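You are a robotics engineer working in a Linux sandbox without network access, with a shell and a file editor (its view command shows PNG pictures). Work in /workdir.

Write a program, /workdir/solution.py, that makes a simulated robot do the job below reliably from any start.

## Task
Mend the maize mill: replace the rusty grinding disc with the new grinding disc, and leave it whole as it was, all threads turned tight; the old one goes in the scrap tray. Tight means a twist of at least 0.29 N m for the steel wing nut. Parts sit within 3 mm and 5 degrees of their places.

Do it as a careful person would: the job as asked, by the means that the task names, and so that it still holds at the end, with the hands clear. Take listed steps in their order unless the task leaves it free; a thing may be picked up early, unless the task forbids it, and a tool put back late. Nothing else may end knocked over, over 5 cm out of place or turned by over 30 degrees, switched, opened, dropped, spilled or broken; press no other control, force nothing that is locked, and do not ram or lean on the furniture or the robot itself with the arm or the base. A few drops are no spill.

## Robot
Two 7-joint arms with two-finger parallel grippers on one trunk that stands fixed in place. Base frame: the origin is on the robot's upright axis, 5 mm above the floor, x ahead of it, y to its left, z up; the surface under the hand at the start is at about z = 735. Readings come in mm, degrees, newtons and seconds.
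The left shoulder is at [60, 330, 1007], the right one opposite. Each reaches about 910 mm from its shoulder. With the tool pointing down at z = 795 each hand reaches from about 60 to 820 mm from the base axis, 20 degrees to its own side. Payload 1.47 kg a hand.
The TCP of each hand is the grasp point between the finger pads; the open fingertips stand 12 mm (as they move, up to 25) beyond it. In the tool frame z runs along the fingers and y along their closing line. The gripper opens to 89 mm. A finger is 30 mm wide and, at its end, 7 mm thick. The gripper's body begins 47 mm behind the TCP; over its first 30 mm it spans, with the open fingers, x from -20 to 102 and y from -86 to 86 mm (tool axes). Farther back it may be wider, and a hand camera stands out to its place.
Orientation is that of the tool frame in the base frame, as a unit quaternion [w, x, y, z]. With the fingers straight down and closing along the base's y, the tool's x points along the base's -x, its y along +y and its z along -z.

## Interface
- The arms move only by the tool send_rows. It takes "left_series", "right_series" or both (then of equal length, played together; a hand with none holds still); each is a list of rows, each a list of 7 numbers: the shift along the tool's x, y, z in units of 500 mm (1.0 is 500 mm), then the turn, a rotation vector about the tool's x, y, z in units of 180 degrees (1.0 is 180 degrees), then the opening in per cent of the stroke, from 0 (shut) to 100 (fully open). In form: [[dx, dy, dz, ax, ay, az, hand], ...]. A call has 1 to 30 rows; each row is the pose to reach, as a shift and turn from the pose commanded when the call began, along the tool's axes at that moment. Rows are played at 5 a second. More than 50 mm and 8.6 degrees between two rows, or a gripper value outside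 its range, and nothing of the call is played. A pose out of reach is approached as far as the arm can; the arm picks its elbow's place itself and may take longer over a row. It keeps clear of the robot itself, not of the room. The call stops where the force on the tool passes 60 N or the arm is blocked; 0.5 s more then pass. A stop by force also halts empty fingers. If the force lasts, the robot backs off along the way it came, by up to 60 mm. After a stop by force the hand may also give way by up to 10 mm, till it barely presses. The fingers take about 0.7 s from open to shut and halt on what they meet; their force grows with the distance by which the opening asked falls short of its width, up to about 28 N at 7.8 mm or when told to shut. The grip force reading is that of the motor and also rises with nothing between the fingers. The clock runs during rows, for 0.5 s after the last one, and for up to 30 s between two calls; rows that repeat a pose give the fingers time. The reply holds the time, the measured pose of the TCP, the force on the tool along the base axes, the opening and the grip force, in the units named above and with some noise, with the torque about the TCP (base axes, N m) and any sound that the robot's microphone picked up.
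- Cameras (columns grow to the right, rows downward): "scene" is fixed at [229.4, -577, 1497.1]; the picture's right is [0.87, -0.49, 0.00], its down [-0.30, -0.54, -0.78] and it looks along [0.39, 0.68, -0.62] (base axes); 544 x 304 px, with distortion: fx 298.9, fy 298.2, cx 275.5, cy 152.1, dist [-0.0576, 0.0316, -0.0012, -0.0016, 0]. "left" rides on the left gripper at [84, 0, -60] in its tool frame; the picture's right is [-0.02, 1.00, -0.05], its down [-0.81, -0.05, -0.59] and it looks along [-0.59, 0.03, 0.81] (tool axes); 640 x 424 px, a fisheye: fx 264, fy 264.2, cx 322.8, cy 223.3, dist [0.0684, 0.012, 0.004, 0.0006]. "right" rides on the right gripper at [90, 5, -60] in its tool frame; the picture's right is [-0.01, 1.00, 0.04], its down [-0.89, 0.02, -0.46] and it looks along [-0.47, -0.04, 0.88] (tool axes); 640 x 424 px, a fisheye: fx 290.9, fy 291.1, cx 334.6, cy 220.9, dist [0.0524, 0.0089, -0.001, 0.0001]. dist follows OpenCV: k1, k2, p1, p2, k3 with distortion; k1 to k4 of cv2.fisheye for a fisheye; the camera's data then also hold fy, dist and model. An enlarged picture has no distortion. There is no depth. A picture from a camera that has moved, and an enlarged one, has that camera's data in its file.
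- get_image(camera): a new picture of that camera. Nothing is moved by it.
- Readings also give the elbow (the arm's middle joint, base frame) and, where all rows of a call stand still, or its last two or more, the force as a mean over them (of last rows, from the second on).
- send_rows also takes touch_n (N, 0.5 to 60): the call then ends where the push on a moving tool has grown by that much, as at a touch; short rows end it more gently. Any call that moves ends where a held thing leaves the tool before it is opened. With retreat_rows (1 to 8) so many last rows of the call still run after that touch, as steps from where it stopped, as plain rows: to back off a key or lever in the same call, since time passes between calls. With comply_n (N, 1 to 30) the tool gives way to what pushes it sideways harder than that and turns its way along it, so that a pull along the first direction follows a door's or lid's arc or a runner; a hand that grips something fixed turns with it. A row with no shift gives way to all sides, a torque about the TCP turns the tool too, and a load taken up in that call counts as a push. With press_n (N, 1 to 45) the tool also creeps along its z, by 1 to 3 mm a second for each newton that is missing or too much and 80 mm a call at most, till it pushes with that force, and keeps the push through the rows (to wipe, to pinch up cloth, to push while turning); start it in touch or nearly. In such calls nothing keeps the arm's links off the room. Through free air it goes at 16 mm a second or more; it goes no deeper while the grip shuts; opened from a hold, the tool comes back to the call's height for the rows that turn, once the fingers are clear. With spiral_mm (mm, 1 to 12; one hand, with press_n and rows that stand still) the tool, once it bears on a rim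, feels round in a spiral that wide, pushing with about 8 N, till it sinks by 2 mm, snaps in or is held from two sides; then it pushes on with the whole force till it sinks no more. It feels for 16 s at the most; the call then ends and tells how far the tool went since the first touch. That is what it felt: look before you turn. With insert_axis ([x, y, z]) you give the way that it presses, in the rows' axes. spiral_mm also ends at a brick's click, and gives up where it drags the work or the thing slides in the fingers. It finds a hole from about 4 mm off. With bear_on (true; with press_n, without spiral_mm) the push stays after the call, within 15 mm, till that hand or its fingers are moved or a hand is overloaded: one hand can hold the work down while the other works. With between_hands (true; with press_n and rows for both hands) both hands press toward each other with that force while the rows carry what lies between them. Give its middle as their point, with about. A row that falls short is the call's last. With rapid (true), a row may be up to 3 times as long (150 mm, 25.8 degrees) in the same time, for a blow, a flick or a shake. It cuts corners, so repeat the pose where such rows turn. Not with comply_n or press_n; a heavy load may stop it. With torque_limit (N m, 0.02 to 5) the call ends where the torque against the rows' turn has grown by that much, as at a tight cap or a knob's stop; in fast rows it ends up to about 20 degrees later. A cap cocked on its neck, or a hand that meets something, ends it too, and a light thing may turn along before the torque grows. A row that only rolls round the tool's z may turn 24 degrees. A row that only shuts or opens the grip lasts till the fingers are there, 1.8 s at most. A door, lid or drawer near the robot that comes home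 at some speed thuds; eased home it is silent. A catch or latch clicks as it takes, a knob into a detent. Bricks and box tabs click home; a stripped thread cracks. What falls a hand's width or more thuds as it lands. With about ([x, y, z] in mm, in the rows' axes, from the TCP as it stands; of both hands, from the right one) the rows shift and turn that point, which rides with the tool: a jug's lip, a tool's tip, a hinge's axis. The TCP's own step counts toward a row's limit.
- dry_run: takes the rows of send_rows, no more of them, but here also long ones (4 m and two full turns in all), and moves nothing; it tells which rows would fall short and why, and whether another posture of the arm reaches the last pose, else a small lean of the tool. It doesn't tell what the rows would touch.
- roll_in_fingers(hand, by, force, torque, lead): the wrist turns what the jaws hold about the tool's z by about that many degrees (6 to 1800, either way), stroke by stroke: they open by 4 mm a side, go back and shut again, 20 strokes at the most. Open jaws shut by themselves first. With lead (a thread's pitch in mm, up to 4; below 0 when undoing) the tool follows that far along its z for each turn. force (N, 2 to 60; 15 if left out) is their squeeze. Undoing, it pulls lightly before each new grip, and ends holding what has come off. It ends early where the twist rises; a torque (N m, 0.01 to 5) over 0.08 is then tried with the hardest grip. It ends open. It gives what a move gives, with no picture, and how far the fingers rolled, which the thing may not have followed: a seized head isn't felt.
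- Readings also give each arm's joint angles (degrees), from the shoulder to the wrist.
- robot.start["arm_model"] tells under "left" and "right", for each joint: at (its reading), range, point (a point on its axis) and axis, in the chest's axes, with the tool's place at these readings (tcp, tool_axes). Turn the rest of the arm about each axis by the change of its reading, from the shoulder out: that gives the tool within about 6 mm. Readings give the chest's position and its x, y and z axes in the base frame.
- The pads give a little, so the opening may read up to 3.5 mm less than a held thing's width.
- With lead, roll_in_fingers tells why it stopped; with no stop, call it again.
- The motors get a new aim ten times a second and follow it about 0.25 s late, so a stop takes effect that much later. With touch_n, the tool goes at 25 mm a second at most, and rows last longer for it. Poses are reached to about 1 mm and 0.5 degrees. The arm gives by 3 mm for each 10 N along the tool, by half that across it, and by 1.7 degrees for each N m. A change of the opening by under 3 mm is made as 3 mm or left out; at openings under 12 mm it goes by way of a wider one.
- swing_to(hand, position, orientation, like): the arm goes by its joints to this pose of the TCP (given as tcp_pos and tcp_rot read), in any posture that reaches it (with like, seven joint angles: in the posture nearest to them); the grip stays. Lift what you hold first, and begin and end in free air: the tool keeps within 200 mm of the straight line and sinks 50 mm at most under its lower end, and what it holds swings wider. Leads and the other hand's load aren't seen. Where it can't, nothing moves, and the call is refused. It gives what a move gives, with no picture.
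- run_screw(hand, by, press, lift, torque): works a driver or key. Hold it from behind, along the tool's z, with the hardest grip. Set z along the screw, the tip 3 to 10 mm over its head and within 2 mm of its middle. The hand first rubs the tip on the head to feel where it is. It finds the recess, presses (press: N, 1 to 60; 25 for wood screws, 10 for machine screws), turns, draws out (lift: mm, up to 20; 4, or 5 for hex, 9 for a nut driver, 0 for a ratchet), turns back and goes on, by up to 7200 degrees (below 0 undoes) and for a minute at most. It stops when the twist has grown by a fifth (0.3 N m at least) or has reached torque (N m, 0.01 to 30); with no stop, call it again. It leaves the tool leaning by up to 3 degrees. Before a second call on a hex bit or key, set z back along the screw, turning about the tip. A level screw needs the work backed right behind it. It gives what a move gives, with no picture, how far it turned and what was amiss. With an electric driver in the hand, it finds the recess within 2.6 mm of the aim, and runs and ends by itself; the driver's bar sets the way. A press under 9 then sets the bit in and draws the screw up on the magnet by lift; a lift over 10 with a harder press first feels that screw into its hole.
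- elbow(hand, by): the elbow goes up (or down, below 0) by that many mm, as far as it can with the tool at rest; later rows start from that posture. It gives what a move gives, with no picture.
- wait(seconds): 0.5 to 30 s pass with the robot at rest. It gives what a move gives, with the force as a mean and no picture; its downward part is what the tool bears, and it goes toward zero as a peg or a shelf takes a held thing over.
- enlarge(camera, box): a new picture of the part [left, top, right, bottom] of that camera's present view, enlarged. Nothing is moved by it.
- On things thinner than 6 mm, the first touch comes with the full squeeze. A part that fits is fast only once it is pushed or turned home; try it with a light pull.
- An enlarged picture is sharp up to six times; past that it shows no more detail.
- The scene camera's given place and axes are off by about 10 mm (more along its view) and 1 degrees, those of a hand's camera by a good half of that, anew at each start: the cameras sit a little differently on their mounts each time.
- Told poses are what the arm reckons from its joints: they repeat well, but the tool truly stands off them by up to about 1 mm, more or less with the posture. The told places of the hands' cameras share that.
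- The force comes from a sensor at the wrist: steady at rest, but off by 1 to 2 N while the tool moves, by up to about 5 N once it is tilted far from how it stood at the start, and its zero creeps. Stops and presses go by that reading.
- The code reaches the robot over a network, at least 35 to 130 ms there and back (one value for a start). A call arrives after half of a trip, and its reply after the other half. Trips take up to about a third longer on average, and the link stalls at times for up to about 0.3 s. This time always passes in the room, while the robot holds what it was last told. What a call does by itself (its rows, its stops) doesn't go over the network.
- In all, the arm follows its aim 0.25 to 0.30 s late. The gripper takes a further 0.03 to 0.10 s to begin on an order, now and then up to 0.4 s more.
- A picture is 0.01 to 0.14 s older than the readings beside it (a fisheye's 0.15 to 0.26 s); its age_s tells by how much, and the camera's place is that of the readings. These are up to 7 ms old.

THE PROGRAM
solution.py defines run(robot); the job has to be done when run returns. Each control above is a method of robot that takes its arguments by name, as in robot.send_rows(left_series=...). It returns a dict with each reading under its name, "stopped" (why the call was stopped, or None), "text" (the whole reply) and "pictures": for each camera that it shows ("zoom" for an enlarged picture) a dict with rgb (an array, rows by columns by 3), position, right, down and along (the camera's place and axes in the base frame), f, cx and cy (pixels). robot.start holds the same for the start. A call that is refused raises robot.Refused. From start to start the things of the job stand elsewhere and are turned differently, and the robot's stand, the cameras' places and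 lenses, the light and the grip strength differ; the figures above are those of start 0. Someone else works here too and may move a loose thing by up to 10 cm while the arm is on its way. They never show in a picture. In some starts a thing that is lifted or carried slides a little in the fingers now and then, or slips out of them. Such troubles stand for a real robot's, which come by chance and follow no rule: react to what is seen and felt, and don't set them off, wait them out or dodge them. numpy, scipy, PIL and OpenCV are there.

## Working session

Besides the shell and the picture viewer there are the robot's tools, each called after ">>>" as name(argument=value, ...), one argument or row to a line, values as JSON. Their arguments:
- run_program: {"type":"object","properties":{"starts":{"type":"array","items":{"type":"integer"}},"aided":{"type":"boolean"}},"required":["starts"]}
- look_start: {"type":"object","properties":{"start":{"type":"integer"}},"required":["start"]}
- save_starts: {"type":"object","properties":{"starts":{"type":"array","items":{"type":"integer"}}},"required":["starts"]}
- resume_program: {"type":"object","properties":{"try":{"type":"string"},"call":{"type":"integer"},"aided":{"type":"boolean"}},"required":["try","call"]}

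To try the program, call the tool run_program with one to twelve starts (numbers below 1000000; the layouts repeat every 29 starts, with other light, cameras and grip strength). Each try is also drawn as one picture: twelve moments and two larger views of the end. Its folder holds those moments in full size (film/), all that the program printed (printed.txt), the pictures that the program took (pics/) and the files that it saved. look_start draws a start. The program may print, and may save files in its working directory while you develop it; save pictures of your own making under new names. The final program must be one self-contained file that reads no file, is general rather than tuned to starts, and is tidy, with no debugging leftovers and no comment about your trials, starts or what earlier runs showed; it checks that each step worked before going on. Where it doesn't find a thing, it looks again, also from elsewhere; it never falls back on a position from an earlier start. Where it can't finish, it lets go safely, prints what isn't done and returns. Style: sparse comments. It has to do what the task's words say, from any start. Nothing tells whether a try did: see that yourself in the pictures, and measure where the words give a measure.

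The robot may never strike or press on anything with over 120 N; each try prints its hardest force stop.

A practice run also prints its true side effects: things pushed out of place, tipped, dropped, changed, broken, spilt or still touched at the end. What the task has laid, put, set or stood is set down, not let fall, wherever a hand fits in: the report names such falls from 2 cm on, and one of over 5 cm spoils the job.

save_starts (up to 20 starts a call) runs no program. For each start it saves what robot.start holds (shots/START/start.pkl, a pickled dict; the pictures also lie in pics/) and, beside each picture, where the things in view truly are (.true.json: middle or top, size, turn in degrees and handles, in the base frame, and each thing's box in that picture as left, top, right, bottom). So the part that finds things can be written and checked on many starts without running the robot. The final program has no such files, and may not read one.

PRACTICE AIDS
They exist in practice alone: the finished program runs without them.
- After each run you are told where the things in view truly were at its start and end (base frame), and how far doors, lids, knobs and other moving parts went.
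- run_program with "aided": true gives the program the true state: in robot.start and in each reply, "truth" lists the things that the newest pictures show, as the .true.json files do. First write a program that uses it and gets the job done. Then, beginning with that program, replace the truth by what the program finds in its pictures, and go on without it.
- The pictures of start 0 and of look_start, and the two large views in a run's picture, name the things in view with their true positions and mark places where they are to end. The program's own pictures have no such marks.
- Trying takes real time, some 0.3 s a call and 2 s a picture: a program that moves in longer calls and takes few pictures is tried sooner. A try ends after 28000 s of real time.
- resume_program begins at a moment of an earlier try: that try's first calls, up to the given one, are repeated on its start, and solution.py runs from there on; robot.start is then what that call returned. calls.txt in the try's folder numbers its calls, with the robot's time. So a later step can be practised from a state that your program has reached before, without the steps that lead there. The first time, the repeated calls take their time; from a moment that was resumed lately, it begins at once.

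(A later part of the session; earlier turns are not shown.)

```bash
cd /workdir && ls && wc -l src/*.py && ls dev && ls runs | tail -30
```

```text
__pycache__
dev
pics
runs
shots
solution.py
src
start0
   88 src/a_head.py
  191 src/b_arm.py
  295 src/c_vision.py
  120 src/d_models.py
  177 src/e_table.py
  210 src/f_hand.py
  310 src/g_bench.py
   69 src/h_nuts.py
  382 src/i_job.py
 1842 total
F
G
G.json
L
S
X.json
base.py
body.py
build.sh
cal.py
cal2.py
cal3.py
dbg.py
drop.py
ed.py
exp1.py
geo.py
geofit.py
lib.py
log.py
nook.py
off.py
reach.py
replay.py
s.jpg
s2.jpg
sheet.py
slip.py
solution_v1.py
solution_v2.py
solution_v4.py
src_v1
src_v2
src_v3
src_v4
summ.py
t1.py
t10.py
t11.py
t12.py
t13.py
t14.py
t15.py
t16.py
t17.py
t18.py
t19.py
t2.py
t20.py
t21.py
t22.py
t23.py
t24.py
t25.py
t26.py
t27.py
t28.py
t29.py
t3.py
t30.py
t31.py
t32.py
t33.py
t34.py
t35.py
t36.py
t37.py
t38.py
t4.py
t5.py
t6.py
t7.py
t8.py
t9.py
topple.py
028_start378
028_start396
029_start378
029_start396
030_start391
030_start396
031_start406
031_start407
031_start408
031_start409
031_start411
031_start413
031_start415
031_start416
031_start419
031_start421
031_start424
031_start425
033_start140
033_start141
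033_start142
033_start143
033_start144
033_start145
033_start146
033_start147
033_start148
033_start149
033_start150
033_start151
```

```bash
cd /workdir && cat src/a_head.py src/b_arm.py
```

```text
"""Replace the rusty grinding disc of the maize mill.

Parts are found by fitting edge models to pictures from the hand cameras. The left hand
takes the mill apart and rebuilds it; the right hand serves the scrap tray.
Lengths are in mm, angles in degrees. Part dimensions are those of a mill of scale 1.
"""
from functools import lru_cache
from itertools import product
from typing import NamedTuple

import cv2
import numpy as np
from scipy import ndimage
from scipy.spatial import ConvexHull
from scipy.spatial.transform import Rotation

UP = np.array([0., 0., 1.])
DOWN = np.diag([-1., 1., -1.])
STROKE = 88.7
POOR_FIT, GOOD_FIT = .48, .58


class Trouble(Exception):
    """A step did not work; it may be tried again."""


def vec(*v):
    return np.array(v, float)


def unit(v):
    return v / np.maximum(np.linalg.norm(v, axis=-1, keepdims=True), 1e-9)


def rot(v):
    return cv2.Rodrigues(np.radians(np.asarray(v, float)))[0]


def rotvec(R):
    return np.degrees(Rotation.from_matrix(R).as_rotvec())


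def rot_z(a):
    return rot([0, 0, a])


def heading(v):
    return float(np.degrees(np.arctan2(v[1], v[0])))


def wrap(a, period=360.):
    return (a + period / 2) % period - period / 2


class Pose:
    def __init__(self, p=(0, 0, 0), R=None):
        self.p = np.array(p, float)
        self.R = np.eye(3) if R is None else R

    def __mul__(self, other):
        return Pose(self.p + self.R @ other.p, self.R @ other.R)

    def __call__(self, points):
        return np.asarray(points, float) @ self.R.T + self.p

    def inv(self):
        return Pose(-self.R.T @ self.p, self.R.T)

    def shifted(self, d):
        return Pose(self.p + d, self.R)

    def raised(self, h):
        return self.shifted(h * UP)

    def at_height(self, z):
        return self.raised(z - self.p[2])

    @property
    def yaw(self):
        return heading(self.R[:, 0])

    @property
    def tilt(self):
        return float(np.degrees(np.arccos(np.clip(self.R[2, 2], -1, 1))))


def upright(p, yaw):
    return Pose(p, rot_z(yaw))


# ---------------------------------------------------------------- arms

UPPER_ARM, FOREARM = 297.7, 351.1


def tip_reach(width):
    """How far the fingertips stand beyond the TCP at this opening."""
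    return float(np.sqrt(55 ** 2 - (35.47 - (STROKE - width) / 2) ** 2) - 30.04)


def tool_rotation(yaw, lean=(0, 0, 0)):
    return rot(lean) @ rot_z(yaw) @ DOWN


def split_rotation(R):
    """Yaw and lean (a level rotation vector) of a tool rotation."""
    axis = vec(R[1, 2], -R[0, 2], 0)
    lean = unit(axis) * np.degrees(np.arctan2(np.linalg.norm(axis), -R[2, 2]))
    return heading((rot(-lean) @ R @ DOWN)[:, 0]), lean


@lru_cache(None)
def hand_outline(width):
    """Points on the underside of fingers, links, body, camera and wrist, in the tool frame."""
    tip, y = tip_reach(width), width / 2
    patches = [(-15, 15, y, y + 7, tip), (-9, 9, y + 7, y + 15, tip - 12), (-18, 18, y, y + 26, tip - 38),
               (-20, 20, 0, max(y + 42, 68), -47), (-37, 37, 0, 50, -65), (30, 104, 0, 18, -47),
               (-57, -37, 0, 25, -85), (-45, 45, 0, 45, -150)]
    half = np.array([(x, y, z) for x0, x1, y0, y1, z in patches for x in np.linspace(x0, x1, int((x1 - x0) / 12) + 2)
                     for y in np.linspace(y0, y1, int((y1 - y0) / 12) + 2)])
    return np.vstack([half, half * (1, -1, 1)])


class Arm:
    """aim is the pose last commanded, as far as it is known; pose is the measured one."""

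    def __init__(self, robot, side):
        self.robot, self.side = robot, side
        self.sign = 1 if side == 'left' else -1
        self.shoulder = vec(*robot.start['arm_model'][side]['point'][0]) + robot.start['chest position']
        self.read(robot.start)
        self.aim = self.pose
        self.opening = self.width

    def read(self, reply):
        w, x, y, z = reply[self.side + '_tcp_rot']
        self.pose = Pose(reply[self.side + '_tcp_pos'], Rotation.from_quat([x, y, z, w]).as_matrix())
        width = reply[self.side + '_grip_width']
        self.width = STROKE if width > STROKE - 1.2 else width
        self.force = vec(*reply[self.side + '_ft_force'])
        self.moment = vec(*reply[self.side + '_moment'])
        self.joints = reply[self.side + '_joint angles']
        self.elbow = vec(*reply[self.side + '_elbow'])
        self.stopped, self.text = reply['stopped'], reply['text']

    def bearing(self, p):
        return heading(p - self.shoulder)

    def middle_yaw(self, p):
        """The tool's yaw at which the last joint is in the middle of its range."""
        return self.bearing(p) + 180 * self.sign

    def wrist_turn(self, pose):
        return wrap(split_rotation(pose.R)[0] - self.middle_yaw(pose.p))

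    def over(self, p, wrist_turn):
        return Pose(p, tool_rotation(self.middle_yaw(vec(*p)) + wrist_turn))

    def wrist(self, pose):
        z = pose.R[:, 2]
        flange = pose.p - 246.8 * z
        out = flange - self.shoulder
        return flange - 76 * unit(out - z * (out @ z))

    def slack(self, pose):
        """Arm length to spare at this pose."""
        return UPPER_ARM + FOREARM - float(np.linalg.norm(self.wrist(pose) - self.shoulder))

    def trespasses(self, p):
        """The point is too near where the other arm rests."""
        return p[..., 1] * self.sign < -280

    def cramped(self, pose):
        """The wrist would be close to a shoulder, or bent backward."""
        line = self.wrist(pose) - self.shoulder
        length, side = np.linalg.norm(line), unit(np.cross(UP, line))
        if min(length, np.linalg.norm(self.wrist(pose) - self.shoulder * (1, -1, 1))) < 230:
            return True
        dip = np.degrees(np.arccos(min(1, (length ** 2 + FOREARM ** 2 - UPPER_ARM ** 2) / (2 * length * FOREARM)))) + 13
        return np.cross(rot(side * dip) @ unit(line), pose.R[:, 2]) @ side < .1

    def outward(self, p):
        """Axis about which a lean of the tool gains reach."""
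        return rot_z(self.bearing(p)) @ (0, -1, 0)

    def leaned(self, pose, slack=10):
        """The pose, leaned as much as it takes to reach it."""
        for _ in range(40):
            if self.slack(pose) < slack:
                pose = Pose(pose.p, rot(self.outward(pose.p)) @ pose.R)
        return pose

    def forearm(self, pose):
        """Points on the underside of the forearm, with the elbow up."""
        wrist = self.wrist(pose)
        line = wrist + np.arange(-40, 161, 20)[:, None] * unit(self.shoulder - wrist) - 55 * UP
        return np.vstack([line + d * self.outward(pose.p) for d in (-40, -20, 0, 20, 40)])

    def between(self, a, b, step=45., turn=8.):
        """Poses from a to b, turning the way the last joint allows."""
        (_, la), (_, lb) = split_rotation(a.R), split_rotation(b.R)
        ya, yb = (self.middle_yaw(c.p) + self.wrist_turn(c) for c in (a, b))
        n = max(np.linalg.norm(b.p - a.p) / step, (abs(yb - ya) + np.linalg.norm(lb - la)) / turn, 1)
        ts = np.linspace(0, 1, int(np.ceil(n - 1e-6)) + 1)[1:]
        return [Pose(a.p + t * (b.p - a.p), tool_rotation(ya + t * (yb - ya), la + t * (lb - la))) for t in ts]

    def play(self, steps, **options):
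        """Run through poses and openings; False if the motion was stopped or fell short."""
        for first in range(0, len(steps), 30):
            back, pose, rows = self.aim.inv(), self.aim, []
            for step in steps[first:first + 30]:
                if isinstance(step, Pose):
                    pose = step
                else:
                    self.opening = float(np.clip(step, 0, STROKE))
                d = back * pose
                row = np.r_[d.p / 500, rotvec(d.R) / 180, 100 * self.opening / STROKE]
                rows.append([round(float(v), 7) for v in row])
            self.read(self.robot.send_rows(**{self.side + '_series': rows}, **options))
            failed = self.stopped or 'out of reach' in self.text
            self.aim = self.pose if failed or 'press_n' in options or 'comply_n' in options else pose
            if failed:
                return False
        return True

    def move(self, *goals, step=45., turn=8., hold=0, **options):
        steps, last = [], self.aim
        for goal in goals:
            if isinstance(goal, Pose):
                steps += self.between(last, goal, step, turn)
                last = goal
            else:
                steps.append(goal)
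        return self.play(steps + [last] * hold, **options)

    def settle(self, goal, within=.4):
        """Go to a nearby pose in free air, correcting for what the arm misses it by."""
        for _ in range(3):
            if np.linalg.norm(self.pose.p - goal.p) > within or np.linalg.norm(rotvec(self.pose.R.T @ goal.R)) > within:
                self.aim = self.pose
                self.move(goal, step=10, turn=5, hold=1)
        self.aim = self.pose

    def jaws(self, opening):
        self.play([opening])
        return self.width

    @property
    def wound_up(self):
        """Upper arm or forearm have rolled far round, which costs reach."""
        return abs(self.joints[2]) > 80 or abs(self.joints[4]) > 110

    @property
    def stretched(self):
        return self.joints[3] < 35

    def swing(self, goal):
        """Go by the joints to a pose high in free air, arriving in the plain posture with the elbow up."""
        x, y, z, w = Rotation.from_matrix(goal.R).as_quat().tolist()
        like = [-self.sign * self.bearing(goal.p), 0, 0, 88, 0, 90, self.sign * self.wrist_turn(goal)]
        try:
            self.read(self.robot.swing_to(hand=self.side, position=goal.p.tolist(), orientation=[w, x, y, z],
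                                          like=like))
            self.aim = self.pose
        except self.robot.Refused:
            pass
        self.move(goal, hold=1)

    def raise_elbow(self):
        axis = unit(self.wrist(self.pose) - self.shoulder)
        out = self.elbow - self.shoulder
        out -= axis * (out @ axis)
        missing = np.linalg.norm(out) * np.hypot(*axis[:2]) - out[2]
        if missing > .1 * np.linalg.norm(out) + 5:
            try:
                self.read(self.robot.elbow(hand=self.side, by=round(float(min(.9 * missing, 150)))))
                self.aim = self.pose
            except self.robot.Refused:
                pass
```

```bash
cd /workdir && cat src/f_hand.py
```

```text
# ---------------------------------------------------------------- parts and hands

class Hold(NamedTuple):
    width: float
    level: float  # along the part's axis: of the fingertips where it stands, of the pads where it has fallen
    across: float = None  # the tool's yaw against the part, if it matters


class Kind(NamedTuple):
    shape: Shape
    height: float
    symmetry: int  # 0 if round
    guide: float  # top of the stud or pin that it goes over
    rests: tuple  # its directions that may point down when it lies still
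    holds: tuple  # the usual one first
    fallen_holds: tuple = ()


WING_NUT = Kind(NUT, 19.6, 180, STUD_TOP, ((0, 0, -1), (0, .985, .175), (0, .853, .522), (0, 0, 1)),
                (Hold(41.6, 7, 90), Hold(3.7, 12.5, 0)), (Hold(41.6, 13, 90), Hold(19, 9.8, 0)))
CROSS_BAR = Kind(BRIDGE, 56.3, 180, STUD_TOP, ((0, 0, -1), (0, 1, 0)), (Hold(5.7, 42, 0),), (Hold(31.2, 49, 90),))
THRUST_CUP = Kind(CUP, 18.4, 0, PIN_TOP, ((0, 0, -1), (0, 1, 0), (0, 0, 1)),
                  (Hold(23.9, 4.2),), (Hold(23.9, 9, 90), Hold(18.4, 9, 0)))
GRINDING_DISC = Kind(DISC, 22, 90, PIN_TOP, ((0, 0, -1), (0, .28, -.96), (0, 0, 1)), (Hold(34, 11.5),))


def grip_pose(middle, floor, width, yaw, pitch):
    """Tool pose with the pads at the middle and the lowest corner of the fingertips at the floor's height."""
    R, tip = tool_rotation(yaw) @ rot([0, pitch, 0]), tip_reach(width)
    low = -np.sign(R[2, 0])
    contact = R @ (low * min(abs(pitch) / 2.7, 11), 0, tip - 5)
    return Pose(middle - contact, R).at_height(floor - (R @ (low * 15, 0, tip))[2])


def tipping(down):
    """The least turn that makes this direction point down."""
    axis = np.cross(down, -UP) + (1e-6, 0, 0)
    return rot(unit(axis) * np.degrees(np.arccos(np.clip(-unit(down)[2], -1, 1))))


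class Part(Item):
    """place is one of 'mill', 'hand', 'table' and 'lost'.

    Since it was last let go, balks counts how often it touched down too high, and barred lists the grips
    on the way to which the fingers met something.
    """

    def __init__(self, name, kind, mill, seat):
        super().__init__(kind.shape, Pose(mill.world(seat), mill.pose.R), mill.scale)
        self.name, self.kind, self.seat, self.place = name, kind, self.pose, 'mill'
        self.balks, self.barred = 0, []
        self.guide_top = mill.world(kind.guide * UP)[2]
        self.radius = np.linalg.norm(kind.shape.points[:, :2], axis=1).max() * self.scale

    @property
    def fallen(self):
        return self.pose.tilt > 45

    @property
    def holds(self):
        holds = self.kind.fallen_holds if self.fallen else self.kind.holds
        if self.kind is THRUST_CUP and self.pose.tilt > 135:
            holds = self.kind.holds
        return [hold._replace(width=hold.width * self.scale) for hold in holds]

    @property
    def width(self):
        return self.holds[0].width

    def grip_yaws(self, hold):
        if hold.across is not None:
            return self.pose.yaw + hold.across + vec(0, 180)
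        return heading(self.pose.R[:, 2]) + vec(0, 180) if 6 < self.pose.tilt < 45 else np.arange(0, 360, 15)

    def grip(self, hold, yaw, pitch):
        yaw, middle = min(self.grip_yaws(hold), key=lambda a: abs(wrap(a - yaw))), self.world(hold.level * UP)
        return grip_pose(middle, self.corners()[:, 2].min() + 2 if self.fallen else middle[2], hold.width, yaw, pitch)

    def setbacks(self, grip):
        return sum(np.abs(np.diag(grip.R.T @ other.R)).min() > .95 for other in self.barred)

    def laid(self, R, spot):
        """Its pose with this rotation when its middle is over the spot and it just touches it."""
        turned = self.guess(Pose(R=R))
        return Pose(spot - turned.world(self.kind.height / 2 * UP), R).at_height(spot[2] - turned.corners()[:, 2].min())

    def foot(self, pose):
        """The spot under its middle on which it lies at this pose."""
        placed = self.guess(pose)
        return vec(*placed.world(self.kind.height / 2 * UP)[:2], placed.corners()[:, 2].min())

    def settled(self, pose, floor):
        """Where it comes to rest when let go at this pose."""
        downs = [pose.R @ (vec(*down) * (1, side, 1)) for down in self.kind.rests for side in (1, -1)]
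        middle = pose(self.scale * self.kind.height / 2 * UP)
        return self.laid(tipping(min(downs, key=lambda d: d[2])) @ pose.R, vec(*middle[:2], floor))

    def turned(self, pose):
        """The pose at all yaws that look different."""
        period = 360 if 6 < pose.tilt < 174 else self.kind.symmetry or 1
        middle = Pose(pose(self.scale * self.kind.height / 2 * UP))
        step = 10 if self.kind is CROSS_BAR else 18
        return [middle * Pose(R=rot_z(wrap(a, period))) * middle.inv() * pose for a in range(0, period, step)]

    def resting(self, pose):
        """A guess that may slide, turn and, where it doesn't stand on a face, rock a little."""
        rock = 5 * (6 < pose.tilt < 174)
        play = 12, 12, 1 + rock / 5, rock, rock * min(1, 20 / self.radius), 20 * bool(self.kind.symmetry or rock)
        return self.guess(pose, play, rot_z(pose.yaw))

    def lying_at(self, spots):
        """Guesses for every way in which it may lie at these spots."""
        poses = [pose for down in self.kind.rests for pose in self.turned(self.laid(tipping(vec(*down)), np.zeros(3)))]
        return [self.resting(pose.shifted(spot)) for spot in spots for pose in poses]

    def seats(self):
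        step = 30 if self.kind is WING_NUT else self.kind.symmetry or 360
        return [self.seat * Pose(R=rot_z(a)) for a in range(0, 360, step)]

    def reluctance(self, goal):
        """The bridge fits either way round, but is better kept as it was."""
        return 15 * (self.kind is CROSS_BAR and abs(wrap(goal.yaw - self.seat.yaw)) > 150)


class Hand(Arm):
    """An arm with its camera. in_hand is the held part's pose in the tool frame."""

    def __init__(self, robot, side):
        super().__init__(robot, side)
        self.mount = np.zeros(6)
        self.first = View(robot.start['pictures'][side], self.pose, self.width, self.mount)
        self.held = self.in_hand = self.held_width = None

    @property
    def at_home(self):
        return np.linalg.norm(self.pose.p - self.first.tool.p) < 5

    def view(self, picture):
        view = View(picture, None, self.width, self.mount)
        view.tool = view.told * self.first.told.inv() * self.first.tool
        if self.held:
            view.carried = [self.held.guess(view.tool * self.in_hand)]
        return view

    def look(self):
        return self.view(self.robot.get_image(camera=self.side)['pictures'][self.side])

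    def zoom(self, points, margin):
        points = (np.reshape(points, (-1, 1, 3)) + margin * np.r_[np.eye(3), -np.eye(3)]).reshape(-1, 3)
        at = self.first.project((self.first.tool * self.pose.inv())(points))
        half = np.clip(np.ptp(at, axis=0).max() / 2, 53, 190)
        middle = np.clip((at.min(0) + at.max(0)) / 2, half, self.first.size - half)
        box = [int(v) for v in np.r_[middle - half, middle + half]]
        return self.view(self.robot.enlarge(camera=self.side, box=box)['pictures']['zoom'])

    def finger_views(self):
        views = []
        for opening in (10, 45, STROKE):
            self.move(opening, hold=1)
            views.append(self.zoom(self.pose([(0, side * self.width / 2, 5) for side in (-1, 1)]), 28))
        return views

    def body(self, pose, opening):
        """Points on the underside of the arm and what it holds."""
        points = [pose(hand_outline(round(opening))), self.forearm(pose)]
        if self.held:
            points.append((pose * self.in_hand)(self.held.shape.points[::3] * self.held.scale))
        return np.vstack(points)

    def effort(self, pose, opening, relief, slack=10):
        """How awkward it is to work at this pose; infinite where it can't be done."""
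        turn = abs(self.wrist_turn(pose))
        too_far = min(self.slack(pose.raised(45)), self.slack(pose) - 4) < slack or self.trespasses(pose.p)
        if turn > 163 or too_far or self.cramped(pose):
            return np.inf
        points = np.vstack([pose(hand_outline(round(opening))), self.forearm(pose)])
        if np.any(points[:, 2] < relief.table + np.where(np.linalg.norm(points - pose.p, axis=1) > 65, 10, .5)):
            return np.inf
        return relief.crowding(points) + turn / 50 + max(turn - 140, 0) / 2 + (180 - pose.tilt) ** 2 / 6

    def check_hold(self):
        if self.held and (self.width < 2.5 or 'left the tool' in (self.stopped or '')):
            part, self.held = self.held, None
            part.pose, part.place = self.pose * self.in_hand, 'lost'
            raise Trouble(f'the {part.name} slipped out of the fingers')
        if self.held and abs(self.width - self.held_width) > 2.5:
            self.held_width = self.width
            raise Trouble(f'the {self.held.name} has shifted in the fingers')

    def inspect(self, around=()):
        """See how the held part lies in the fingers."""
        self.check_hold()
        part = self.held
        view = self.zoom(part.guess(self.pose * self.in_hand).corners(), 8)
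        play = 4, .7, 3, 1.5, 6, 3 * bool(part.kind.symmetry)
        found = fit([part.guess(view.tool * self.in_hand, play, view.tool.R)], [view], (4, 2.5, 1.5, 1), around)
        pads = Pose([0, 0, tip_reach(self.width) - 5])
        slides = [pads * Pose([x, 0, z], rot([0, a, 0])) * pads.inv()
                  for x in (-4, 0, 4) for z in (0, 4, 8) for a in (-24, -12, -5, 0, 5, 12, 24)]
        slid = best_fit([part.guess(view.tool * slide * self.in_hand, play, view.tool.R) for slide in slides],
                        [view], (5, 3), around)
        if slid.score > found.score + .025:
            found = slid
        part.score = found.score
        if found.score > POOR_FIT:
            self.in_hand = view.tool.inv() * found.pose
        part.pose = view.tool * self.in_hand
        return view
```

```bash
cd /workdir && cat src/g_bench.py src/h_nuts.py
```

```text
# ---------------------------------------------------------------- finding things and moving among them

HEXAGON = np.array([np.zeros(3)] + [rot_z(a)[:, 0] for a in range(0, 360, 60)])


class Bench:
    SURVEY_HEIGHT, SCATTER = 1130., 100.

    def __init__(self, robot):
        self.left, self.right = Hand(robot, 'left'), Hand(robot, 'right')
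        self.table, self.clutter = TABLE_GUESS, None
        self.mill, self.base, self.tray, self.parts = None, None, None, []
        self.viewing_turn = 0

    def standing(self):
        fixed = [item for item in (self.mill, self.base, self.tray) if item]
        return fixed + [p for p in self.parts if p.place in ('mill', 'table')]

    def relief(self, without=None):
        return Relief(self.table, self.clutter, [item for item in self.standing() if item is not without])

    def overview(self, hand, *stations):
        """Pictures from high up, at stations given as x, y and turn of the wrist."""
        views = []
        for x, y, turn in stations:
            goal = hand.over([x, y, self.SURVEY_HEIGHT], turn)
            if self.clutter is None:
                hand.swing(goal)
            else:
                self.travel(hand, goal, STROKE)
            views.append(hand.look())
        return views

    def view_from_home(self, hand):
        if not hand.at_home:
            hand.swing(hand.first.tool)
        return hand.look()

    def retire(self, hand):
        rest = hand.over([330, 560 * hand.sign, self.SURVEY_HEIGHT], 0)
        if self.clutter is None:
            hand.swing(rest)
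        else:
            self.travel(hand, rest)

    def find_mill(self, views):
        spots = rusty_spots(views, self.table + DISC_SEAT + 5) + TableMap(views, self.table).spots(105, 42, (62, 72), 8)
        for spread, least in ((0, .39), (18, .33)):
            starts = {(*(p + spread * d[:2]), self.table) for p in spots for d in HEXAGON}
            guesses = [Item(WHOLE_MILL, upright(p, 0), 1., (15, 15, 8, 0, 0, 8, .05)) for p in starts]
            found = max((fit([g], views, (16, 10, 6, 4)) for g in guesses), key=lambda g: g.score, default=None)
            if found and found.score > least:
                return found
        return None

    def survey(self):
        """Calibrate the cameras, map the table and measure the mill; gives the wide pictures."""
        left, right = self.left, self.right
        if not left.at_home:
            self.retire(left)
        self.clutter, self.parts = None, []
        left.mount[:] = right.mount[:] = 0
        views = [self.view_from_home(right), *self.overview(right, (560, -230, 140))]
        calibrate_on_fingers(views + right.finger_views())
        views += self.overview(right, (560, -260, -100))
        self.retire(right)
        own = [self.view_from_home(left), *self.overview(left, (560, 380, -150))]
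        fingers = left.finger_views()
        own += self.overview(left, (580, 330, 90), (540, 120, 25))
        calibrate_on_fingers(own[:3] + fingers)
        mill = self.find_mill(views + own)
        if mill is None:
            own += self.overview(left, (560, 0, -60), (500, 200, -130), (620, 220, 130))
            mill = self.find_mill(views + own)
        if mill is None:
            raise Trouble('the mill was not found')
        self.mill, self.table = mill, mill.pose.p[2]
        self.clutter = TableMap(views + own, self.table).heights()
        self.feel_table(left)
        close = []
        for turn in (-140, -55, 30, 120):
            self.travel(left, left.over(mill.world(MILL_TOP * UP) + 55 * UP, turn), STROKE)
            close.append(left.zoom(mill.corners(), 5))
            own.append(left.look())
        mill.pose, mill.play[2] = mill.pose.at_height(self.table), .15
        fit([mill], close + own + fingers, (8, 5, 3, 2, 1.5, 1), calibrate=True)
        if mill.score < .45:
            raise Trouble('the mill could not be measured')
        fit([mill.guess(play=(1, 1, 1))], views, (6, 4, 3), calibrate=True)
        self.mill, self.base = (Item(shape, mill.pose, mill.scale) for shape in (MILL, BASE))
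        return views + own

    def feel_table(self, hand):
        spot = self.free_spots(25)[0]
        touch = hand.over(spot + tip_reach(20) * UP, 0)
        self.travel(hand, touch.raised(20), 20)
        if hand.move(touch.raised(-14), step=2, touch_n=4):
            raise Trouble('the table was not felt')
        self.table = hand.pose.p[2] - tip_reach(hand.width)
        hand.move(touch.raised(40))

    def map_clutter(self, table_map):
        """Heights of all that has no model of its own."""
        self.clutter = table_map.heights()
        for item in self.standing():
            paint(self.clutter, item.corners(), 0, 24 if item in (self.mill, self.base) else 10)

    def free_spots(self, radius, hands=None, count=1):
        """Bare places in easy reach, the best first."""
        relief, grid = self.relief(), level_grid(CELL, self.table)
        merit = 1000 + 6 * np.minimum(relief.room() - radius, 50) + 2 * np.minimum(relief.room(62), 150)
        merit += 3 * np.minimum(CELL * ndimage.distance_transform_edt(self.clutter != OFF_TABLE), 160)
        merit -= .3 * np.linalg.norm(grid - self.mill.pose.p, axis=2)
        for hand in hands or [self.left]:
            distance = np.linalg.norm((grid - hand.shoulder)[..., :2], axis=2)
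            merit -= 4 * np.maximum(np.abs(distance - 490) - 130, 0) + 1e4 * hand.trespasses(grid)
        spots = peaks(merit * (relief.room() > radius + 10), CELL, 40, count)
        if not spots:
            raise Trouble('there is no room on the table')
        return [vec(*p, self.table) for p in spots]

    def travel(self, hand, goal, opening=None):
        """Up, across above everything on the way, and down; by feel where things are near."""
        relief = self.relief()
        openings = {hand.width, opening or hand.width}
        step = 30 if hand.held else 45

        def lift(poses, margin):
            return max(0, *(relief.depths(hand.body(hand.leaned(p), w), margin).max() for p in poses for w in openings))

        def run(*stations):
            legs = zip((hand.aim,) + stations, stations)
            path = [hand.leaned(p) for a, b in legs for p in hand.between(a, b, step)]
            done = hand.slack(path[-1]) > 5 and hand.move(*path, *([opening] if opening else []), hold=1)
            hand.check_hold()
            return done

        def cross(to):
            cruise = max(hand.aim.p[2], to.p[2])
            for _ in range(2):
                cruise += lift([p.at_height(cruise) for p in hand.between(hand.aim, to, 14, 8)], 20)
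            return run(hand.aim.at_height(cruise), to.at_height(cruise))

        for _ in range(3):
            if hand.wound_up:
                neutral = hand.shoulder + rot_z(hand.bearing(goal.p)) @ (490, 0, 0)
                if cross(hand.over(neutral, hand.wrist_turn(goal)).at_height(self.SURVEY_HEIGHT)):
                    hand.swing(hand.aim)
            if cross(goal):
                hand.raise_elbow()
                clear = goal.at_height(min(goal.p[2] + lift([goal], 12), max(hand.aim.p[2], goal.p[2])))
                all_free = clear.p[2] < goal.p[2] + .5
                if run(clear) and (all_free or hand.move(hand.leaned(goal), step=5, hold=1, touch_n=5)):
                    return
            hand.check_hold()
            back = hand.aim.shifted(rot_z(hand.bearing(hand.aim.p)) @ (-60, 0, 0))
            hand.move(back if hand.stretched and not lift([back], 12) else hand.aim.raised(15))
            hand.raise_elbow()
        raise Trouble(f'the {hand.side} hand could not get to its place')

    def observe(self, hand, part):
        """Look closely at a part that should be near its last place; False if it isn't."""
        mounted = part.place == 'mill'
        view = hand.zoom(part.corners(), 8 if mounted else 15)
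        around = [item for item in self.standing() if item is not part]
        if mounted:
            play = .7, .7, 3, 0, 0, 20 * bool(part.kind.symmetry)
            poses = [part.pose] if part.kind is CROSS_BAR else part.turned(part.pose)
            found = best_fit([part.guess(p, play) for p in poses], [view], (5, 3), around)
        else:
            found = best_fit([part.resting(p) for p in part.turned(part.pose)], [view], (10, 6, 3), around)
        part.score = found.score
        if found.score > POOR_FIT:
            part.pose = found.pose
        return found.score > POOR_FIT

    def hover(self, hand, point, height=95):
        """Take the open hand at least this far above a point, with nothing in the camera's way."""
        if hand.trespasses(point):
            raise Trouble(f'the {hand.side} hand cannot go there')
        relief, poses = self.relief(), []
        for turn in range(-160, 161, 40):
            pose = hand.over(point + height * UP, turn)
            poses.append(pose.raised(max(0, relief.depths(hand.body(hand.leaned(pose), STROKE), 20).max())))

        def cost(pose):
            eye = (pose * hand.first.tool.inv() * hand.first.told).p
            blocked = self.hidden(eye, point + 15 * UP + 12 * np.r_[np.eye(3), -np.eye(3)]).mean()
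            return pose.p[2] + ((hand.wrist_turn(pose) - self.viewing_turn) / 40) ** 2 + 300 * blocked

        self.travel(hand, min(poses, key=cost), STROKE)

    def hidden(self, eye, points):
        return np.any([item.hides(eye, points, -2) for item in self.standing()], 0)

    def views_of(self, hand, point, distance):
        """Wide and enlarged pictures of a place, from three sides."""
        wide, close = [], []
        for turn in (-120, 0, 120):
            out = (point - rot_z(hand.middle_yaw(point) + turn) @ (distance, 0, 0) - hand.shoulder)[:2]
            wide += self.overview(hand, (*(hand.shoulder[:2] + unit(out) * np.clip(np.hypot(*out), 360, 600)), turn))
            close.append(hand.zoom(point, self.SCATTER + 25))
        return wide, close

    def strangers(self, views, near):
        """Places on the table where something stands that is not known, the nearest first."""
        grid = level_grid(CELL, self.table)
        unknown = TableMap(views, self.table).occupied(grid + 5 * UP) & (self.relief().room() > 6)
        points = grid[unknown] + 5 * UP
        unknown[unknown] = sum(v.inside(v.project(points), 10) & ~self.hidden(v.camera.p, points) for v in views) >= 2
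        labels, n = ndimage.label(ndimage.binary_opening(unknown))
        spots = [grid[labels == k].mean(0) for k in range(1, n + 1) if np.sum(labels == k) < 1500]
        return sorted(spots, key=lambda p: np.linalg.norm(p - near))[:6]

    def tops(self, point):
        """Level places straight over or under a point where a part could lie, the highest first."""
        column = vec(*point[:2], self.table - .5) + np.arange(MILL_TOP)[:, None] * UP
        solid = np.any([column[:, 2] < self.table] + [item.contains(column) for item in self.standing()], 0)
        levels = np.flatnonzero(solid[:int(CUP_SEAT * self.mill.scale) - 5])
        return [column[k] + .5 * UP for k in levels[::-1] if not solid[k + 1:k + 20].any()] or [column[0] + .5 * UP]

    def rate(self, part, guesses, views, reaches):
        """Fit the guesses and sort them; those mostly hidden count less, implausible ones not at all."""
        standing = self.standing()
        for g in guesses:
            fit([g], views, reaches, standing)
            inside = any(item.contains(g.world([part.kind.height / 3 * UP])) for item in standing)
            off_colour = part.kind is THRUST_CUP and not any(view.shows_brass(g) for view in views)
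            g.score *= 0 if inside or off_colour else min(1, g.share_seen(views, standing) / .6)
        return sorted(guesses, key=lambda g: -g.score)

    def matches(self, part, points, views, count):
        """The best fits of the part, lying in any way on whatever is at these points."""
        guesses = part.lying_at([top for point in points for top in self.tops(point)])
        rough = sorted((fit([g], views, (10,)) for g in guesses), key=lambda g: -g.score)
        return self.rate(part, rough[:count], views, (6, 3))

    def nooks(self, part, views, near):
        """Places on or beside known things where the pictures show something like the part."""
        grid, room = level_grid(CELL, near[2])[::3, ::3], self.relief().room(OFF_TABLE)[::3, ::3]
        points, found = grid[(room < 16) & (np.linalg.norm(grid - near, axis=2) < self.SCATTER)], []
        for g in self.matches(part, points, views, 100):
            if g.score > .3 and all(np.linalg.norm(part.foot(g.pose) - other) > 12 for other in found):
                found.append(part.foot(g.pose))
        return found[:4]

    def identify(self, hand, part, spot):
        """Look for the part around a spot: from high up and, if it seems to be there, closely."""
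        for height, spread, least in ((190, 16, .38), (95, 4, GOOD_FIT)):
            try:
                self.hover(hand, spot, height)
            except Trouble:
                return False
            views = [hand.zoom(spot + 10 * UP, part.radius + spread + 14)]
            found = self.rate(part, self.matches(part, spot + spread * HEXAGON, views, 40)[:5], views, (3, 1.5, 1))[0]
            part.score, spot = found.score, part.foot(found.pose)
            if found.score < least:
                return False
        alike = found.pose, found.pose * Pose(R=rot_z(180))
        part.pose, part.place = max(alike, key=lambda p: p.R[:, 0] @ part.pose.R[:, 0]), 'table'
        return True

    def on_guide(self, hand, part):
        """Look for the part anywhere along its pin or stud."""
        self.hover(hand, part.seat.at_height(part.guide_top).p)
        poses = [p for z in np.arange(part.seat.p[2], part.guide_top + 1, 4.5) for p in
                 ([part.seat.at_height(z)] if part.kind is CROSS_BAR else part.turned(part.seat.at_height(z)))]
        view = hand.zoom([part.guess(p).corners() for p in (poses[0], poses[-1])], 8)
        play = 1, 1, 3, 2, 2, 15 * bool(part.kind.symmetry)
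        found = best_fit([part.guess(p, play) for p in poses], [view], (4, 3), self.standing())
        part.score = found.score
        if found.score > GOOD_FIT:
            part.pose, part.place = found.pose, 'mill'
        return found.score > GOOD_FIT

    def search(self, hand, part):
        """Look where the part was last, then round that place and on the mill's board, then from farther off."""
        part.place = 'lost'
        last = self.tops(part.world(part.kind.height / 2 * UP))[-1]
        if self.on_guide(hand, part) if np.hypot(*(last - part.seat.p)[:2]) < 50 else self.identify(hand, part, last):
            return
        board = sorted(self.base.world([(0, 18, 0), (0, -114, 0)]), key=lambda p: np.linalg.norm(p - last))
        views, tried = [], []
        for distance, middle in product((60, 200), [last, *board]):
            wide, close = self.views_of(hand, middle, distance)
            views += wide
            for places in (lambda: self.strangers(views, last), lambda: self.nooks(part, close, middle)):
                for spot in places():
                    if all(np.linalg.norm(spot - other) > 8 for other in tried) and self.identify(hand, part, spot):
                        return
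                    tried.append(spot)
        self.viewing_turn = wrap(self.viewing_turn + 100, 280)
        raise Trouble(f'the {part.name} was not found')

    def look_for_tray(self, hand):
        """Find the tray anew from above."""
        views = []
        for turn in (0, -110, 110):
            back = rot_z(hand.middle_yaw(self.tray.pose.p) + turn) @ (45, 0, 0)
            self.travel(hand, hand.over(self.tray.pose.p + back + 280 * UP, turn))
            views.append(hand.look())
            found = find_tray(views, self.table, [self.tray.scale * TRAY_SIZE], self.tray.pose.p)
            if found:
                moved, self.tray = np.linalg.norm(found.pose.p - self.tray.pose.p), found
                if moved < 12:
                    return
        if not found:
            raise Trouble('the scrap tray was not found')


# ---------------------------------------------------------------- turning wing nuts

class Stroke:
    """A turn of a nut on its stud. It is held by the wing tips while it runs free, by the flats where it is tight."""

    def __init__(self, hand, nut, start, sweep, flats=False):
        self.hand, self.nut, self.sweep = hand, nut, sweep
        self.axis = Pose(nut.pose.p)
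        self.width, tips = nut.scale * (vec(3.7, 14.4) if flats else vec(*nut.kind.holds[0][:2]))
        for self.lean in range(0, 20, 2):
            lean = rot_z(-sweep / 2) @ hand.outward(self.axis.p) * self.lean
            R = tool_rotation(hand.middle_yaw(self.axis.p) + start, lean)
            pads = tips + 5 + self.lean * (.12 if flats else .25)
            self.grip = Pose(pads * UP - R[:, 2] * (tip_reach(self.width) - 5), R)
            if hand.slack(self.at(0).at_height(nut.guide_top + 35)) > 8:
                break

    @classmethod
    def running(cls, hand, nut, way, window):
        """The next stroke within the half turn of the wrist around this window."""
        at = wrap(way * (nut.pose.yaw + 90 - hand.middle_yaw(nut.pose.p) - window) + 15, 180) - 15
        stroke = cls(hand, nut, window + way * at, way * (90 - at))
        return cls(hand, nut, window + way * at, -way * at) if stroke.lean and at < -15 else stroke

    @classmethod
    def strong(cls, hand, nut, sweep, relief):
        starts = wrap(nut.pose.yaw - hand.middle_yaw(nut.pose.p) + vec(0, 180))
        strokes = [cls(hand, nut, a, sweep, True) for a in starts if max(abs(a), abs(a + sweep)) < 160]
        return min(strokes, key=lambda s: sum(hand.effort(s.at(a), 56, relief, -99) for a in (0, sweep / 2, sweep)))

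    def at(self, angle):
        return self.axis * upright(PITCH * angle / 360 * UP, angle) * self.grip

    def swing_back(self):
        """Open and go round the nut to where this stroke begins."""
        hand, start = self.hand, self.at(0)
        level = [] if self.lean else [Pose(start.p, tool_rotation(split_rotation(hand.aim.R)[0]))]
        upright_now = hand.aim.tilt > 178
        return hand.move(self.nut.width + 14, *level, start, turn=22.5 if level and upright_now else 8, hold=1)

    def shut(self):
        """Grip the nut; fingertips that catch the end of the stud are eased up off it."""
        hand = self.hand
        hand.jaws(0)
        for _ in range(3):
            if self.width + 1.5 < hand.width < 10:
                self.grip = self.grip.raised(1)
                hand.move(self.at(0), hold=1)
        return abs(hand.width - self.width) < 2.5

    def turn(self, speed, **options):
        """False if the turn was stopped or the grip gave way."""
        hand, nut = self.hand, self.nut
        speed = min(speed, 8) if self.lean else speed
        angles = np.linspace(0, self.sweep, int(np.ceil(abs(self.sweep) / speed - 1e-6)) + 1)[1:]
        done = hand.play([self.at(a) for a in [*angles, self.sweep]], **options)
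        angle = self.sweep if done else self.angle()
        nut.pose = upright(self.axis.p + PITCH * angle / 360 * UP, nut.pose.yaw + angle)
        return done and abs(hand.width - self.width) < 2.5

    def angle(self):
        return self.sweep / 2 + wrap(heading((self.hand.pose.R @ self.grip.R.T)[:, 0]) - self.sweep / 2)

    def twist(self):
        """Torque on the tool about the stud."""
        hand = self.hand
        return hand.moment[2] + np.cross(hand.pose.p - self.axis.p, hand.force)[2] / 1000
```

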